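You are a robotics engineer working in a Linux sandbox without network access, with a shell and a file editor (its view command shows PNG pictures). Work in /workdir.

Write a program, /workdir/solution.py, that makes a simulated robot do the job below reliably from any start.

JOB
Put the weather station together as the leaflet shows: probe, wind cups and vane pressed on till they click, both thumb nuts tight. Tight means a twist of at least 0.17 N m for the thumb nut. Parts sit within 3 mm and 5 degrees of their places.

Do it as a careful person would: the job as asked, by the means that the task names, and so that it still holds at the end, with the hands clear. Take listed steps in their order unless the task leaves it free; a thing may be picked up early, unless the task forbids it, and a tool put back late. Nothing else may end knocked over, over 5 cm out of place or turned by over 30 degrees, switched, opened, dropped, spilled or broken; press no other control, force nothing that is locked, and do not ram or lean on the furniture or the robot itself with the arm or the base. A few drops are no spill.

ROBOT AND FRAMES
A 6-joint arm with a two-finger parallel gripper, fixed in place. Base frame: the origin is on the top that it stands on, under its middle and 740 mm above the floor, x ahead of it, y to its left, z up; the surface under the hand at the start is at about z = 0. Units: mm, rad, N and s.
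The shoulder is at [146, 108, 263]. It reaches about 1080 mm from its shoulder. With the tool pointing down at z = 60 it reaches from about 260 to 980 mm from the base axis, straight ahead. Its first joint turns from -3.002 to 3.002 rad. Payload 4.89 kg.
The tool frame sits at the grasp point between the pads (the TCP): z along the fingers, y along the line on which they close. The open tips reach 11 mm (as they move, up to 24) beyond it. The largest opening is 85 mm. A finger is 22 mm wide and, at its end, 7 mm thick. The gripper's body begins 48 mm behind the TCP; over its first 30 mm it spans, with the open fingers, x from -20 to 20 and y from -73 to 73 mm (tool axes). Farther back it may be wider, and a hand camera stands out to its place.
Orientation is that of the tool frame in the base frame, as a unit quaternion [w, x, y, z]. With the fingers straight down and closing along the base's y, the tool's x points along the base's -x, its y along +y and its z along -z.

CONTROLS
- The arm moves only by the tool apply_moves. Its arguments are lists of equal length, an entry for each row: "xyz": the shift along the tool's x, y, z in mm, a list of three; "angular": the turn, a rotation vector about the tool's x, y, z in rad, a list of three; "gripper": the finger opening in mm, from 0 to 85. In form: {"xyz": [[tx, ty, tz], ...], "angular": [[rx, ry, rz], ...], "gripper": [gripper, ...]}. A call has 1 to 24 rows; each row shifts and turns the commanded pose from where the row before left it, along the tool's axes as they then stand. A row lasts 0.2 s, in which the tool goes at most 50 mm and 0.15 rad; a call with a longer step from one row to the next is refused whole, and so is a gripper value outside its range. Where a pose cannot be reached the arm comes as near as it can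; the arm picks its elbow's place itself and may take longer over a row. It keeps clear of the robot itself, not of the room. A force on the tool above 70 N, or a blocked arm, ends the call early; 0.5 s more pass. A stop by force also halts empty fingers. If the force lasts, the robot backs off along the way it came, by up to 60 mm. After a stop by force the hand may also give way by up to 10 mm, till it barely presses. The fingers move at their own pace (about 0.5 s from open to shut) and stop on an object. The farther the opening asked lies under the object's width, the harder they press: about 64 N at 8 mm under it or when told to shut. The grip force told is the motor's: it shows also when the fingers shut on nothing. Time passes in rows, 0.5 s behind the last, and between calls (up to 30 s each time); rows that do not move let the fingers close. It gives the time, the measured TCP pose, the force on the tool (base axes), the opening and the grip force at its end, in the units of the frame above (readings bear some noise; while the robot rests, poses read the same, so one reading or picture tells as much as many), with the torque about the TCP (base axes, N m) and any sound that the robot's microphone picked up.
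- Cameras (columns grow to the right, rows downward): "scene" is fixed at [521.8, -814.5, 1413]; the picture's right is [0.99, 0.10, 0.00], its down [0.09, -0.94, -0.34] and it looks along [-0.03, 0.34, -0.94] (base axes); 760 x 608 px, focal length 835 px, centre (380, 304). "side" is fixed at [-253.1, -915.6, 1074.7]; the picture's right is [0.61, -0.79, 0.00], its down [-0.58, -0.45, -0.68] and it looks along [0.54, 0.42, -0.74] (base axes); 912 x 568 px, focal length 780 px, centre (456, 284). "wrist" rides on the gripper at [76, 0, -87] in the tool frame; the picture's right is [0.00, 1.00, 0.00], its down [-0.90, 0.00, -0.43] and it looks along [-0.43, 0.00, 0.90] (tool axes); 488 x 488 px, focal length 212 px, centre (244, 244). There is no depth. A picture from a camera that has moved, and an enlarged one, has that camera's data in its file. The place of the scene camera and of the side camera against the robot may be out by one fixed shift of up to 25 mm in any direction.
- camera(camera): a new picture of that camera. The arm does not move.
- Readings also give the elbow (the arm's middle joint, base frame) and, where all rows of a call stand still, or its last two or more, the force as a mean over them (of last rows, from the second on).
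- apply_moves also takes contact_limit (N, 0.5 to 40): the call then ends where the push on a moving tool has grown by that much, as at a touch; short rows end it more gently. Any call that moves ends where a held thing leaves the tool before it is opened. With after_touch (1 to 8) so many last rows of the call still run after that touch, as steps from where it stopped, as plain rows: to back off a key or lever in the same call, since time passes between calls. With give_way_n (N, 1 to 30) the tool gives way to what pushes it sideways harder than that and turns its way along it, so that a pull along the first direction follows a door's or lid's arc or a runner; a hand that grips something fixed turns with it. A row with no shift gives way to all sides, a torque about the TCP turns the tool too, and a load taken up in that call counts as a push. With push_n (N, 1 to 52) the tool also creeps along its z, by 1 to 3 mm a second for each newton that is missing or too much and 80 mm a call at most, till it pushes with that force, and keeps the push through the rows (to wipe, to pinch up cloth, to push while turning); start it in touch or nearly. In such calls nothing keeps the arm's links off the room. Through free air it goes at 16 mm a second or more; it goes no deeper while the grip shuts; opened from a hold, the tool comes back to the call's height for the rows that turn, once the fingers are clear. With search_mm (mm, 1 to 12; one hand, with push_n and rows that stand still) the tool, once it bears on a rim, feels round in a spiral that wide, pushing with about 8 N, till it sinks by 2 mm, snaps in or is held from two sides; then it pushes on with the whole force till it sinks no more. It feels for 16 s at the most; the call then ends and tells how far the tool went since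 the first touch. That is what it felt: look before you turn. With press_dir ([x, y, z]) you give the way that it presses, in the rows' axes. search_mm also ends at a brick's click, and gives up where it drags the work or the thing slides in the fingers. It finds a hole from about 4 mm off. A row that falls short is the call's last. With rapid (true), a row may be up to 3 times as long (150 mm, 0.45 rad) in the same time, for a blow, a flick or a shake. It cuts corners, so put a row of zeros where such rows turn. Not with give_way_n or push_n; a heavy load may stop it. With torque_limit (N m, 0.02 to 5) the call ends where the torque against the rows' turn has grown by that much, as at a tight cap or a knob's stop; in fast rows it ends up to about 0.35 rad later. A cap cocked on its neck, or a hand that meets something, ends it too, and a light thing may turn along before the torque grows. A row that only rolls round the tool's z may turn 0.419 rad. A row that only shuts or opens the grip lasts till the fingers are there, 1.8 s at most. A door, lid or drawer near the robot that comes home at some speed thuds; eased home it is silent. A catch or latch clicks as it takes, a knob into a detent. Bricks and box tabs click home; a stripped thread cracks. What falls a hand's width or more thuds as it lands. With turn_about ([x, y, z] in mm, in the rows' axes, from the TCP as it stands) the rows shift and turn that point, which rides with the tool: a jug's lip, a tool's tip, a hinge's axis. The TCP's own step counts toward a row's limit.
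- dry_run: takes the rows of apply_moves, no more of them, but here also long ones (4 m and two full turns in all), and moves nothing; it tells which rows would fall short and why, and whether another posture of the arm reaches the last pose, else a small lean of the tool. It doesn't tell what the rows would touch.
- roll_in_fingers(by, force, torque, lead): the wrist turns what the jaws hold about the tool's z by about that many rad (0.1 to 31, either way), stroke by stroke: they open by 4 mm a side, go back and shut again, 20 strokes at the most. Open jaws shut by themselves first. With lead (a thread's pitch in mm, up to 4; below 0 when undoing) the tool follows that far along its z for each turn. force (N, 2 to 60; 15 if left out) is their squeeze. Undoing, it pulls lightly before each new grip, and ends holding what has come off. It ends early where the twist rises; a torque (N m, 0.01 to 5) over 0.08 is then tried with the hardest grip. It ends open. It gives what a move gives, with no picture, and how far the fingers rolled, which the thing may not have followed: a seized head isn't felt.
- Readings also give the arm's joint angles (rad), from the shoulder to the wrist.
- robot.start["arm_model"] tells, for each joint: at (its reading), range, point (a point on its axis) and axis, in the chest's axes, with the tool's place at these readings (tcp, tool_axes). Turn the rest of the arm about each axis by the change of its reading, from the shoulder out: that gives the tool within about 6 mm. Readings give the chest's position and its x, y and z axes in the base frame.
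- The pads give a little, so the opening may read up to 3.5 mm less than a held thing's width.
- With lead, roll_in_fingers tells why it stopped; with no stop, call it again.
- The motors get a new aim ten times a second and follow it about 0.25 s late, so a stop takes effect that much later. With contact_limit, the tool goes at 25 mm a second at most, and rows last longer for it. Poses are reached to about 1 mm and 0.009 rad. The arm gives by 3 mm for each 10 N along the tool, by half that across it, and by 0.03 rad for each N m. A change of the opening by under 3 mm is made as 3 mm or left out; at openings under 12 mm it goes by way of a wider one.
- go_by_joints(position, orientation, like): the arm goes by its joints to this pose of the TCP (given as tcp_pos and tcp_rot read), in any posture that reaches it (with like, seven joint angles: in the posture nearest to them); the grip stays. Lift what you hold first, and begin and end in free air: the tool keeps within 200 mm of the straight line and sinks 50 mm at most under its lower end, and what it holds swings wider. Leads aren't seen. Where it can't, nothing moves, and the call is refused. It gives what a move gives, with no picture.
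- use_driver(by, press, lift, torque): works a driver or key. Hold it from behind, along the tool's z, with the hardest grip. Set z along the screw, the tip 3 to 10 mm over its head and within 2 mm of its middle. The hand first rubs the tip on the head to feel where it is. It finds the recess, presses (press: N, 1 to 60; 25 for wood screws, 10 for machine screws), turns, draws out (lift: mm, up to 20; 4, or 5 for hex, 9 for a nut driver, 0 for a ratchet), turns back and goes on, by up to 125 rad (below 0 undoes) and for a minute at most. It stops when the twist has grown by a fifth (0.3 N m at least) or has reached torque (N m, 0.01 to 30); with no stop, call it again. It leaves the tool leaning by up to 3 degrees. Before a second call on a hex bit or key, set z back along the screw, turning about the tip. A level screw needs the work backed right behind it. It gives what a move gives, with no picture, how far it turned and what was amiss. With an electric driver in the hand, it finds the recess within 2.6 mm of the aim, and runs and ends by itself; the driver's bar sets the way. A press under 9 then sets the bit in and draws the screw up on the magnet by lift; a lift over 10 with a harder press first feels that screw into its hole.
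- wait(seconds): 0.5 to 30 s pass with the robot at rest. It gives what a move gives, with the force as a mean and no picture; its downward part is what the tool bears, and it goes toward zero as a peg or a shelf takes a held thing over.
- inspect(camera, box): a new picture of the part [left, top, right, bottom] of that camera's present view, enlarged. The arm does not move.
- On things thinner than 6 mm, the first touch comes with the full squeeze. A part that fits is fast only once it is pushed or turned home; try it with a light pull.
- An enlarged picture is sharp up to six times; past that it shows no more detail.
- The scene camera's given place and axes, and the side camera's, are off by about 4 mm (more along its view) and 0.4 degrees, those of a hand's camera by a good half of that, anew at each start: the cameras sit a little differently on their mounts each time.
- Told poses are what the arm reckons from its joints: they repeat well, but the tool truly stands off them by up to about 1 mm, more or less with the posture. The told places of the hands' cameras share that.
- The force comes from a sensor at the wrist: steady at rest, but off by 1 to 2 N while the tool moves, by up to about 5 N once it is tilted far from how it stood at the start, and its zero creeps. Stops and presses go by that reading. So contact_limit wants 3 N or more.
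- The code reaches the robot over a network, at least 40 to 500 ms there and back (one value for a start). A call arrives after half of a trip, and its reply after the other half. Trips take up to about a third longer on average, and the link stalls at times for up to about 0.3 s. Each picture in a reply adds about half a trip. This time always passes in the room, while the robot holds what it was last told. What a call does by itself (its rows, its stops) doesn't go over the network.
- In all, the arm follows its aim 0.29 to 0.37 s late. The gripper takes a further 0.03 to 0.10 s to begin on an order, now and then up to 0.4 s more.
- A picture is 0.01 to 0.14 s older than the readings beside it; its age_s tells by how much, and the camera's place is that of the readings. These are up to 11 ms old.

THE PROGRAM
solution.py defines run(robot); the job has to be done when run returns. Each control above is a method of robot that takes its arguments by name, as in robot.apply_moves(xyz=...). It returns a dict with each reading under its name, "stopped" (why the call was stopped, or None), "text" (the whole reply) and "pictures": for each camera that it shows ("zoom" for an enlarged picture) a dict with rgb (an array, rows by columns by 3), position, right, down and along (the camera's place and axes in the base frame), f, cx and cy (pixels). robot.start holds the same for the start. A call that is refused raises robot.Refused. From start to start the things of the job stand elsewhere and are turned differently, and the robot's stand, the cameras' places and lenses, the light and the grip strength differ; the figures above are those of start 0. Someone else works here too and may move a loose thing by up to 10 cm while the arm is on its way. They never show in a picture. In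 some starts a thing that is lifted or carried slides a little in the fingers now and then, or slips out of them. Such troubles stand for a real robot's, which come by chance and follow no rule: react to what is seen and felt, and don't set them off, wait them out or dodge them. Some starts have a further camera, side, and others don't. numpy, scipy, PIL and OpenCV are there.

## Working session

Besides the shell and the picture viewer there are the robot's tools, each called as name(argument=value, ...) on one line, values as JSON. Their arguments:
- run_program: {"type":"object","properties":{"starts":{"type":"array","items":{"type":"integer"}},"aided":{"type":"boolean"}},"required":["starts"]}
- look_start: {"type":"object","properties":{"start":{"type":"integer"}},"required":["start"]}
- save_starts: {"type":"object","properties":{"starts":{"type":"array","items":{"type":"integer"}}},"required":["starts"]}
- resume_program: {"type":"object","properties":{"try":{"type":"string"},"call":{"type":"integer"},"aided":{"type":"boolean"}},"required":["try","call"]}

Start 0 reads:
t: 0.0
tcp_pos: [479.6, -164.3, 281.9]
tcp_rot: [0.001, -0.001, 1.0, 0.0]
ft_force: [0.0, 0.0, 0.0]
torque: [0.0, 0.0, 0.0]
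gripper_width: 85.1
gripper_force: 0.1
joint angles: [-0.675, -0.063, 0.0, 2.063, 2.002, 1.571, -0.677]
elbow: [44.0, 22.1, 687.0]
chest position: [0.1, 0.2, 263.0]
chest axes: [[1.0, 0.0004, 0.0], [-0.0004, 1.0, 0.0], [0.0, 0.0, 1.0]]
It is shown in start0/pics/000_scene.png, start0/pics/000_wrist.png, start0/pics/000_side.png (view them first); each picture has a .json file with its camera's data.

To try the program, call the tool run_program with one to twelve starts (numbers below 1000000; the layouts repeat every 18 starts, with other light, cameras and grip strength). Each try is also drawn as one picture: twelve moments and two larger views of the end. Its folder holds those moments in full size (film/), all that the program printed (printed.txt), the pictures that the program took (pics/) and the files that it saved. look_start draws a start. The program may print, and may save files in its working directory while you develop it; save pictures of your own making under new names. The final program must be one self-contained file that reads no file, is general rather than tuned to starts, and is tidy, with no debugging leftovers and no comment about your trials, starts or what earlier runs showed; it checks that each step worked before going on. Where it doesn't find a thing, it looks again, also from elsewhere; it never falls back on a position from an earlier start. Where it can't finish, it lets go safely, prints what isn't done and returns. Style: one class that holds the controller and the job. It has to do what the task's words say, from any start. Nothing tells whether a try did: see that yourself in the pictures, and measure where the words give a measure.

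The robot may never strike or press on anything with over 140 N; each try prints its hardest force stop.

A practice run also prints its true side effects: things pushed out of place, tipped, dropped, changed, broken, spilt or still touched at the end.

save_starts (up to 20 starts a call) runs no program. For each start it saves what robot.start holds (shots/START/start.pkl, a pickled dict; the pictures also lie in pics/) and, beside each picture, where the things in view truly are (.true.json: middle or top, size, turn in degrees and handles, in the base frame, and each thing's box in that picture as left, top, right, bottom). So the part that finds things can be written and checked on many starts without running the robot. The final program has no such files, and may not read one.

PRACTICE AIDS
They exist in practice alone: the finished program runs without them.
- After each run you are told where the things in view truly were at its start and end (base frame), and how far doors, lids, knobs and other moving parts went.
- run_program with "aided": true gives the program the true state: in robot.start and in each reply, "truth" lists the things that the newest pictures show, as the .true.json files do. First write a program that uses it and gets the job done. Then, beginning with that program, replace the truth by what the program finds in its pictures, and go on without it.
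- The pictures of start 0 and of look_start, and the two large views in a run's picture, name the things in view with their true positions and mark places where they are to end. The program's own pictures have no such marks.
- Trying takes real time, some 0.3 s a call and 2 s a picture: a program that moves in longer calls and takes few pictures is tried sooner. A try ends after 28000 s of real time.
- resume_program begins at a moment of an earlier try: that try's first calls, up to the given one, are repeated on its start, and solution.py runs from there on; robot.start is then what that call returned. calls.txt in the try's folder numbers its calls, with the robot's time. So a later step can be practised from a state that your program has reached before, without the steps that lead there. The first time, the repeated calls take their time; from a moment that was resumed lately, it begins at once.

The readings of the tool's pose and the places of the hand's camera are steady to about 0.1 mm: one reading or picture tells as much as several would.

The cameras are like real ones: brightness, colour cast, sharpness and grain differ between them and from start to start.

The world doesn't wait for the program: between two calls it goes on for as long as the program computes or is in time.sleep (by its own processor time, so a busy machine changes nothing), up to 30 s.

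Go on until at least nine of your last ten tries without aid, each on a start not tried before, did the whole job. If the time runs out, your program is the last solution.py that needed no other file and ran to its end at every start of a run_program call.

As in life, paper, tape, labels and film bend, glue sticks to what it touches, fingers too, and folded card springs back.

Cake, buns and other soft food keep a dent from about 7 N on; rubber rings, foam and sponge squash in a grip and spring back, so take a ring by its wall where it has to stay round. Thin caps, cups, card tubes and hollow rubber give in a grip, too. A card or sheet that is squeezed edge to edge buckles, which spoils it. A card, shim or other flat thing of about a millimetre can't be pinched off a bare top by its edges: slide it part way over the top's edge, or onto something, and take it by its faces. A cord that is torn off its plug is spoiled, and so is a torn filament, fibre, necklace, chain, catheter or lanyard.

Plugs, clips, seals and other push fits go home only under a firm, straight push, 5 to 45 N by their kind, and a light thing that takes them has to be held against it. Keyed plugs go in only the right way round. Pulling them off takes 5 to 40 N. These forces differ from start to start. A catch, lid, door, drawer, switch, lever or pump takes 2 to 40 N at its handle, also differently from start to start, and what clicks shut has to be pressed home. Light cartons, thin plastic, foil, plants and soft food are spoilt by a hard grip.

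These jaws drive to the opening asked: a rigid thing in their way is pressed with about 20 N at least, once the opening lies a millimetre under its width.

```bash
cd /workdir; ls -laR . | head -50; cat start0/pics/*.json; nproc; free -g; python3 --version
```

```text
.:
total 16
drwxr-xr-x  4 agent agent 4096 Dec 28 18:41 .
drwxr-xr-x 22 root  root  4096 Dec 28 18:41 ..
drwxr-xr-x  2 agent agent 4096 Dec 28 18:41 pics
drwxr-xr-x  3 agent agent 4096 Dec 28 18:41 start0

./pics:
total 8
drwxr-xr-x 2 agent agent 4096 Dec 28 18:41 .
drwxr-xr-x 4 agent agent 4096 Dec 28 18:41 ..

./start0:
total 12
drwxr-xr-x 3 agent agent 4096 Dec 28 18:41 .
drwxr-xr-x 4 agent agent 4096 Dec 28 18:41 ..
drwxr-xr-x 2 agent agent 4096 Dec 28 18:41 pics

./start0/pics:
total 1812
drwxr-xr-x 2 agent agent   4096 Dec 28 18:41 .
drwxr-xr-x 3 agent agent   4096 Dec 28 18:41 ..
-rw-r--r-- 1 agent agent    195 Jan  1  1970 000_scene.json
-rw-r--r-- 1 agent agent 602863 Jan  1  1970 000_scene.png
-rw-r--r-- 1 agent agent    197 Jan  1  1970 000_side.json
-rw-r--r-- 1 agent agent 896038 Jan  1  1970 000_side.png
-rw-r--r-- 1 agent agent    191 Jan  1  1970 000_wrist.json
-rw-r--r-- 1 agent agent 329680 Jan  1  1970 000_wrist.png
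{"position": [521.8, -814.5, 1413.0], "right": [0.995, 0.0995, 0.0], "down": [0.0936, -0.9359, -0.3395], "along": [-0.0338, 0.3378, -0.9406], "f": 835.2, "cx": 380.0, "cy": 304.0, "age_s": 0.124}{"position": [-253.1, -915.6, 1074.7], "right": [0.6138, -0.7894, 0.0], "down": [-0.5803, -0.4512, -0.678], "along": [0.5352, 0.4162, -0.7351], "f": 780.3, "cx": 456.0, "cy": 284.0, "age_s": 0.066}{"position": [404.5, -164.8, 369.0], "right": [-0.0006, 1.0, -0.0003], "down": [0.9026, 0.0006, 0.4305], "along": [0.4305, 0.0, -0.9026], "f": 211.6, "cx": 244.0, "cy": 244.0, "age_s": 0.041}2
               total        used        free      shared  buff/cache   available
Mem:               3           0           3           0           0           3
Swap:              0           0           0
Python 3.13.15
```

View /workdir/start0/pics/000_scene.png

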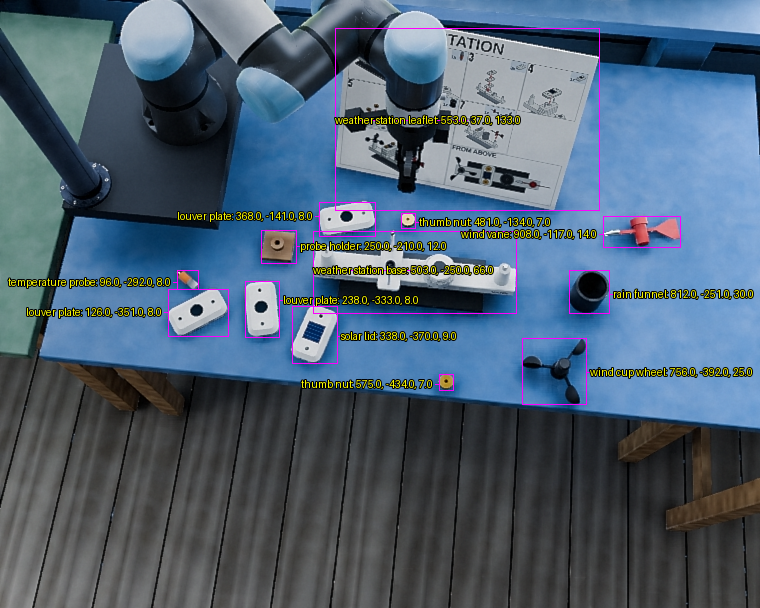

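View /workdir/start0/pics/000_wrist.png

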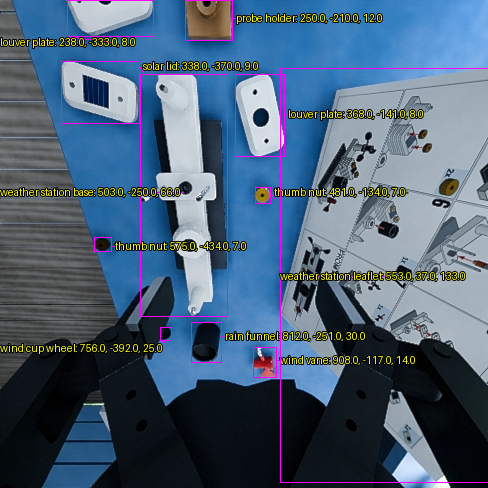

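View /workdir/start0/pics/000_side.png

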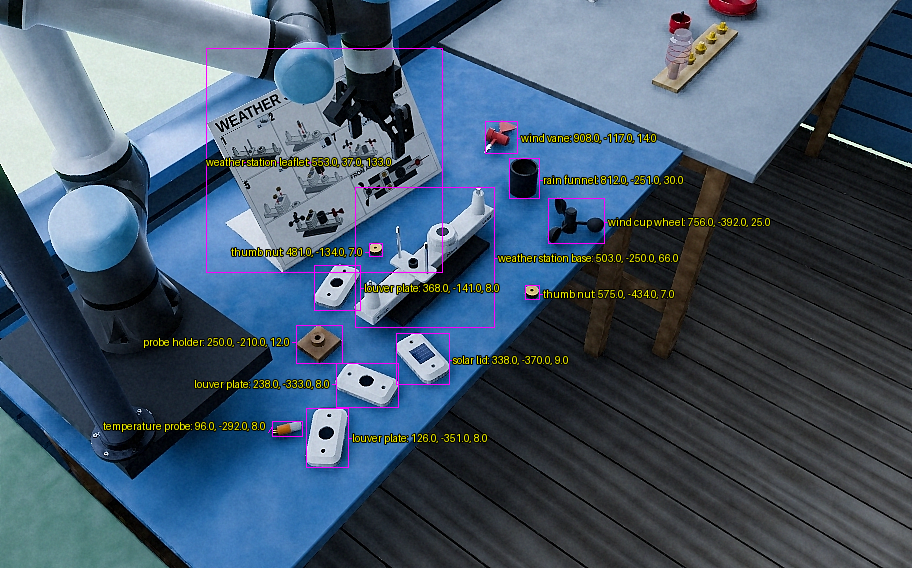

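save_starts(starts=[0,1,2,3,4,5,6,7,8,9,10,11,12,13,14,15,16,17])

```text
shots/0: start.pkl, pics/000_scene.true.json, pics/000_wrist.true.json, pics/000_side.true.json
shots/1: start.pkl, pics/000_scene.true.json, pics/000_wrist.true.json, pics/000_side.true.json
shots/2: start.pkl, pics/000_scene.true.json, pics/000_wrist.true.json, pics/000_side.true.json
shots/3: start.pkl, pics/000_scene.true.json, pics/000_wrist.true.json, pics/000_side.true.json
shots/4: start.pkl, pics/000_scene.true.json, pics/000_wrist.true.json, pics/000_side.true.json
shots/5: start.pkl, pics/000_scene.true.json, pics/000_wrist.true.json, pics/000_side.true.json
shots/6: start.pkl, pics/000_scene.true.json, pics/000_wrist.true.json, pics/000_side.true.json
shots/7: start.pkl, pics/000_scene.true.json, pics/000_wrist.true.json, pics/000_side.true.json
shots/8: start.pkl, pics/000_scene.true.json, pics/000_wrist.true.json, pics/000_side.true.json
shots/9: start.pkl, pics/000_scene.true.json, pics/000_wrist.true.json, pics/000_side.true.json
shots/10: start.pkl, pics/000_scene.true.json, pics/000_wrist.true.json, pics/000_side.true.json
shots/11: start.pkl, pics/000_scene.true.json, pics/000_wrist.true.json, pics/000_side.true.json
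shots/12: start.pkl, pics/000_scene.true.json, pics/000_wrist.true.json, pics/000_side.true.json
shots/13: start.pkl, pics/000_scene.true.json, pics/000_wrist.true.json, pics/000_side.true.json
shots/14: start.pkl, pics/000_scene.true.json, pics/000_wrist.true.json, pics/000_side.true.json
shots/15: start.pkl, pics/000_scene.true.json, pics/000_wrist.true.json, pics/000_side.true.json
shots/16: start.pkl, pics/000_scene.true.json, pics/000_wrist.true.json, pics/000_side.true.json
shots/17: start.pkl, pics/000_scene.true.json, pics/000_wrist.true.json, pics/000_side.true.json
```

```bash
cd /workdir; ls shots/0 shots/0/pics; cat shots/0/pics/000_scene.true.json; echo; python3 -c "
import pickle
d=pickle.load(open('shots/0/start.pkl','rb'))
for k,v in d.items():
    if k=='pictures':
        for c,p in v.items(): print(c,{a:(b if a!='rgb' else b.shape) for a,b in p.items()})
    else: print(k,v)
"; pip list 2>/dev/null
```

```text
shots/0:
pics
start.pkl

shots/0/pics:
000_scene.json
000_scene.png
000_scene.true.json
000_side.json
000_side.png
000_side.true.json
000_wrist.json
000_wrist.png
000_wrist.true.json
{"time_s": 0.0, "things": [{"name": "weather station base", "centre": [503.0, -250.0, 66.0], "size": [355.0, 100.0, 131.0], "yaw": 0.0, "tilt": 0, "foot_top_z": [0.0, 131.0], "box": [313, 231, 516, 313]}, {"name": "louver plate", "centre": [368.0, -141.0, 8.0], "size": [54.0, 100.0, 16.0], "yaw": 107.0, "tilt": 0, "foot_top_z": [0.0, 16.0], "box": [319, 202, 375, 236]}, {"name": "louver plate", "centre": [238.0, -333.0, 8.0], "size": [54.0, 100.0, 16.0], "yaw": 13.0, "tilt": 0, "foot_top_z": [0.0, 16.0], "box": [245, 281, 279, 337]}, {"name": "louver plate", "centre": [126.0, -351.0, 8.0], "size": [54.0, 100.0, 16.0], "yaw": 126.0, "tilt": 0, "foot_top_z": [0.0, 16.0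], "box": [168, 289, 228, 336]}, {"name": "solar lid", "centre": [338.0, -370.0, 9.0], "size": [54.0, 100.0, 18.0], "yaw": 165.0, "tilt": 0, "foot_top_z": [0.0, 18.0], "box": [292, 306, 337, 363]}, {"name": "rain funnel", "centre": [812.0, -251.0, 30.0], "size": [60.0, 60.0, 60.0], "yaw": 124.0, "tilt": 0, "foot_top_z": [0.0, 60.0], "box": [569, 270, 609, 313]}, {"name": "temperature probe", "centre": [96.0, -292.0, 8.0], "size": [15.0, 15.0, 46.0], "yaw": -34.0, "tilt": 90, "foot_top_z": [0.0, 15.0], "box": [177, 270, 198, 289]}, {"name": "thumb nut", "centre": [481.0, -134.0, 7.0], "size": [25.0, 25.0, 14.0], "yaw": -12.0, "tilt": 0, "foot_top_z": [0.0, 14.0], "box": [401, 213, 415, 228]}, {"name": "thumb nut", "centre": [575.0, -434.0, 7.0], "size": [25.0, 25.0, 14.0], "yaw": -162.0, "tilt": 0, "foot_top_z": [0.0, 14.0], "box": [439, 374, 453, 390]}, {"name": "wind cup wheel", "centre": [756.0, -392.0, 25.0], "size": [107.0, 119.0, 50.0], "yaw": 178.0, "tilt": 0, "foot_top_z": [0.0, 50.0], "box": [522, 338, 586, 404]}, {"name": "wind vane", "centre": [908.0, -117.0, 14.0], "size": [148.0, 31.0, 50.0], "yaw": 15.0, "tilt": 97, "foot_top_z": [-15.0, 42.0], "box": [603, 216, 680, 247]}, {"name": "weather station leaflet", "centre": [553.0, 37.0, 133.0], "size": [420.0, 193.0, 265.0], "yaw": -7.0, "tilt": 0, "foot_top_z": [0.0, 265.0], "box": [335, 28, 599, 210]}, {"name": "probe holder", "centre": [250.0, -210.0, 12.0], "size": [56.0, 56.0, 23.0], "yaw": 0.0, "tilt": 0, "foot_top_z": [0.0, 23.0], "box": [261, 230, 296, 263]}]}
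stopped None
text t: 0.0
tcp_pos: [479.6, -164.3, 281.9]
tcp_rot: [0.001, -0.001, 1.0, 0.0]
ft_force: [0.0, 0.0, 0.0]
torque: [0.0, 0.0, 0.0]
gripper_width: 85.1
gripper_force: 0.1
joint angles: [-0.675, -0.063, 0.0, 2.063, 2.002, 1.571, -0.677]
elbow: [44.0, 22.1, 687.0]
chest position: [0.1, 0.2, 263.0]
chest axes: [[1.0, 0.0004, 0.0], [-0.0004, 1.0, 0.0], [0.0, 0.0, 1.0]]
t 0.0
tcp_pos [479.6, -164.3, 281.9]
tcp_rot [0.001, -0.001, 1.0, 0.0]
ft_force [0.0, 0.0, 0.0]
torque [0.0, 0.0, 0.0]
gripper_width 85.1
gripper_force 0.1
joint angles [-0.675, -0.063, 0.0, 2.063, 2.002, 1.571, -0.677]
elbow [44.0, 22.1, 687.0]
chest position [0.1, 0.2, 263.0]
chest axes [[1.0, 0.0004, 0.0], [-0.0004, 1.0, 0.0], [0.0, 0.0, 1.0]]
scene {'position': array([ 521.8, -814.5, 1413. ]), 'right': array([0.995 , 0.0995, 0.    ]), 'down': array([ 0.0936, -0.9359, -0.3395]), 'along': array([-0.0338,  0.3378, -0.9406]), 'f': 835.2, 'cx': 380.0, 'cy': 304.0, 'age_s': 0.124, 'rgb': (608, 760, 3)}
wrist {'position': array([ 404.5, -164.8,  369. ]), 'right': array([-6.e-04,  1.e+00, -3.e-04]), 'down': array([9.026e-01, 6.000e-04, 4.305e-01]), 'along': array([ 0.4305,  0.    , -0.9026]), 'f': 211.6, 'cx': 244.0, 'cy': 244.0, 'age_s': 0.041, 'rgb': (488, 488, 3)}
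side {'position': array([-253.1, -915.6, 1074.7]), 'right': array([ 0.6138, -0.7894,  0.    ]), 'down': array([-0.5803, -0.4512, -0.678 ]), 'along': array([ 0.5352,  0.4162, -0.7351]), 'f': 780.3, 'cx': 456.0, 'cy': 284.0, 'age_s': 0.066, 'rgb': (568, 912, 3)}
arm_model {'at': [-0.67579, -0.06213, 0.0, 2.0628, 2.00207, 1.5701, -0.67701], 'range': [[-2.96706, 2.96706], [-1.65806, 1.95477], [0.0, 0.0], [0.03491, 2.86234], [-1.15192, 4.76475], [-2.96706, 2.96706], [-3.05433, 3.05433]], 'point': [[60.0, 0.0, 0.0], [146.3, 107.7, 0.0], [146.3, 107.7, 0.0], [43.8, 22.0, 424.2], [321.8, -200.9, 260.9], [401.2, -101.9, 260.9], [479.4, -164.5, 161.0]], 'axis': [[0.0, 0.0, 1.0], [0.6256, 0.7802, 0.0], [0.0, 0.0, 0.0], [0.6256, 0.7802, 0.0], [-0.6256, -0.7802, 0.0], [-0.7802, 0.6256, -0.0015], [0.0016, -0.0004, -1.0]], 'slides': [False, False, False, False, False, False, False], 'tcp': [479.7, -164.5, 19.0], 'tool_axes': [[-1.0, -0.0011, -0.0016], [-0.0011, 1.0, -0.0004], [0.0016, -0.0004, -1.0]]}
```

```bash
cd /workdir; mkdir -p dev/view; python3 -c "
import pickle,numpy as np
from PIL import Image
for g in range(3):
    W=Image.new('RGB',(760*3,608*2))
    for i in range(6):
        s=g*6+i
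        d=pickle.load(open(f'shots/{s}/start.pkl','rb'))
        im=Image.fromarray(d['pictures']['scene']['rgb'])
        W.paste(im,((i%3)*760,(i//3)*608))
        print(s,d['tcp_pos'],d['tcp_rot'],{c:(p['rgb'].shape,p['position'],p['f']) for c,p in d['pictures'].items()})
    W.save(f'dev/view/scenes{g}.png')
"
```

```text
0 [479.6, -164.3, 281.9] [0.001, -0.001, 1.0, 0.0] {'scene': ((608, 760, 3), array([ 521.8, -814.5, 1413. ]), 835.2), 'wrist': ((488, 488, 3), array([ 404.5, -164.8,  369. ]), 211.6), 'side': ((568, 912, 3), array([-253.1, -915.6, 1074.7]), 780.3)}
1 [478.4, 125.3, 263.1] [0.0, 0.0, 1.0, 0.0] {'scene': ((608, 760, 3), array([ 660.5,  165. , 1085.7]), 667.3), 'wrist': ((488, 488, 3), array([402.8, 126.1, 350.2]), 211.6), 'side': ((568, 912, 3), array([1527.2,  528.8,  791.2]), 780.3)}
2 [444.2, -41.0, 296.7] [0.0, 0.0, 1.0, 0.0] {'scene': ((608, 760, 3), array([ 960.3,  -23.4, 1478. ]), 835.2), 'wrist': ((488, 488, 3), array([368.6, -40. , 384.1]), 211.6), 'side': ((568, 912, 3), array([ 498. , -828.1,  673.9]), 703.3)}
3 [580.5, 157.2, 318.7] [-0.001, 0.0, 1.0, 0.0] {'scene': ((608, 760, 3), array([ 872. ,  -74.8, 1104.7]), 751.8), 'wrist': ((488, 488, 3), array([505.7, 157. , 405.9]), 211.6), 'side': ((568, 912, 3), array([1523.4,  134.8, 1101.6]), 780.3)}
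4 [541.9, 430.5, 352.9] [0.0, 0.0, 1.0, 0.0] {'scene': ((608, 760, 3), array([ 774.3, -280.8, 1093.6]), 688.0), 'wrist': ((488, 488, 3), array([465.8, 429.6, 440.2]), 211.6), 'side': ((568, 912, 3), array([1105.9,  308.1,  915.2]), 556.8)}
5 [-160.4, -759.2, 292.5] [0.0, 0.0, 1.0, -0.001] {'scene': ((608, 760, 3), array([  91.7, -602.1, 1210.9]), 658.5), 'wrist': ((488, 488, 3), array([-235.3, -759.3,  379.7]), 211.6), 'side': ((568, 912, 3), array([722. , 207.8, 795.3]), 567.6)}
6 [505.7, -221.5, 303.4] [0.0, 0.001, 1.0, -0.001] {'scene': ((608, 760, 3), array([ 633.2, -637.2, 1133.9]), 721.9), 'wrist': ((488, 488, 3), array([ 429.2, -221.7,  390.4]), 211.6), 'side': ((568, 912, 3), array([  891. , -1164.5,   719. ]), 780.3)}
7 [383.1, 362.1, 343.9] [0.0, 0.0, 1.0, 0.0] {'scene': ((608, 760, 3), array([ 870.3,  -58.4, 1087.8]), 698.1), 'wrist': ((488, 488, 3), array([306.7, 362. , 431.1]), 211.6), 'side': ((568, 912, 3), array([1379.5,  193.9,  671.9]), 651.5)}
8 [603.4, -172.1, 330.4] [0.0, 0.0, 1.0, 0.0] {'scene': ((608, 760, 3), array([ 835.8,  106.4, 1127.5]), 823.9), 'wrist': ((488, 488, 3), array([ 527.7, -172.7,  417.6]), 211.6), 'side': ((568, 912, 3), array([1499.3,  473.4, 1021.5]), 780.3)}
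9 [407.7, 381.2, 352.8] [0.0, -0.001, 1.0, 0.0] {'scene': ((608, 760, 3), array([ 877.6, -273.7, 1484.9]), 828.3), 'wrist': ((488, 488, 3), array([332. , 381.5, 440.1]), 211.6), 'side': ((568, 912, 3), array([ 580.8, -691.5,  934.4]), 666.4)}
10 [610.2, 248.7, 352.9] [0.0, 0.0, 1.0, 0.0] {'scene': ((608, 760, 3), array([ 906.8,  117.9, 1493.4]), 815.1), 'wrist': ((488, 488, 3), array([534.1, 248. , 439.8]), 211.6), 'side': ((568, 912, 3), array([ 599.6, -807.1, 1140.9]), 780.3)}
11 [428.1, -150.5, 357.4] [0.0, 0.0, 1.0, 0.0] {'scene': ((608, 760, 3), array([ 780.3, -255. , 1500.6]), 835.2), 'wrist': ((488, 488, 3), array([ 352.5, -149.8,  444.5]), 211.6), 'side': ((568, 912, 3), array([1092.3,  172.6,  964.2]), 659.1)}
12 [488.1, 137.6, 277.0] [0.0, 0.0, 1.0, 0.0] {'scene': ((608, 760, 3), array([ 895.9,   42.8, 1143.8]), 753.8), 'wrist': ((488, 488, 3), array([411.7, 137.1, 364.1]), 211.6), 'side': ((568, 912, 3), array([1387.5,  559.3,  654.6]), 576.8)}
13 [544.0, 12.7, 371.8] [0.0, 0.0, 1.0, 0.0] {'scene': ((608, 760, 3), array([ 849.9,  -74.8, 1151.6]), 687.4), 'wrist': ((488, 488, 3), array([467.9,  12. , 458.9]), 211.6), 'side': ((568, 912, 3), array([1296.8,  465.1,  812.3]), 563.2)}
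14 [616.9, 63.9, 353.0] [0.0, 0.0, 1.0, 0.0] {'scene': ((608, 760, 3), array([ 540.4,  278.8, 1107.1]), 661.2), 'wrist': ((488, 488, 3), array([540.5,  63.3, 440. ]), 211.6), 'side': ((568, 912, 3), array([ 989.7, 1149.1, 1173.8]), 780.3)}
15 [327.3, -409.3, 336.3] [0.0, -0.001, 1.0, 0.001] {'scene': ((608, 760, 3), array([ 621.8, -650.2, 1132. ]), 709.3), 'wrist': ((488, 488, 3), array([ 252. , -410. ,  423.5]), 211.6), 'side': ((568, 912, 3), array([  939.8, -1044.8,   791.2]), 780.3)}
16 [377.7, 248.7, 337.1] [0.0, 0.0, 1.0, 0.0] {'scene': ((608, 760, 3), array([ 681.2, -168. , 1136.3]), 681.3), 'wrist': ((488, 488, 3), array([301.9, 248.4, 424.2]), 211.6), 'side': ((568, 912, 3), array([1283. ,  417.8,  726. ]), 614.1)}
17 [452.9, 417.8, 311.6] [0.0, 0.0, 1.0, 0.0] {'scene': ((608, 760, 3), array([1043.1,   65.6, 1485.2]), 835.2), 'wrist': ((488, 488, 3), array([377.6, 418.3, 398.9]), 211.6), 'side': ((568, 912, 3), array([ 393.2, -541.2,  949.8]), 621.2)}
```

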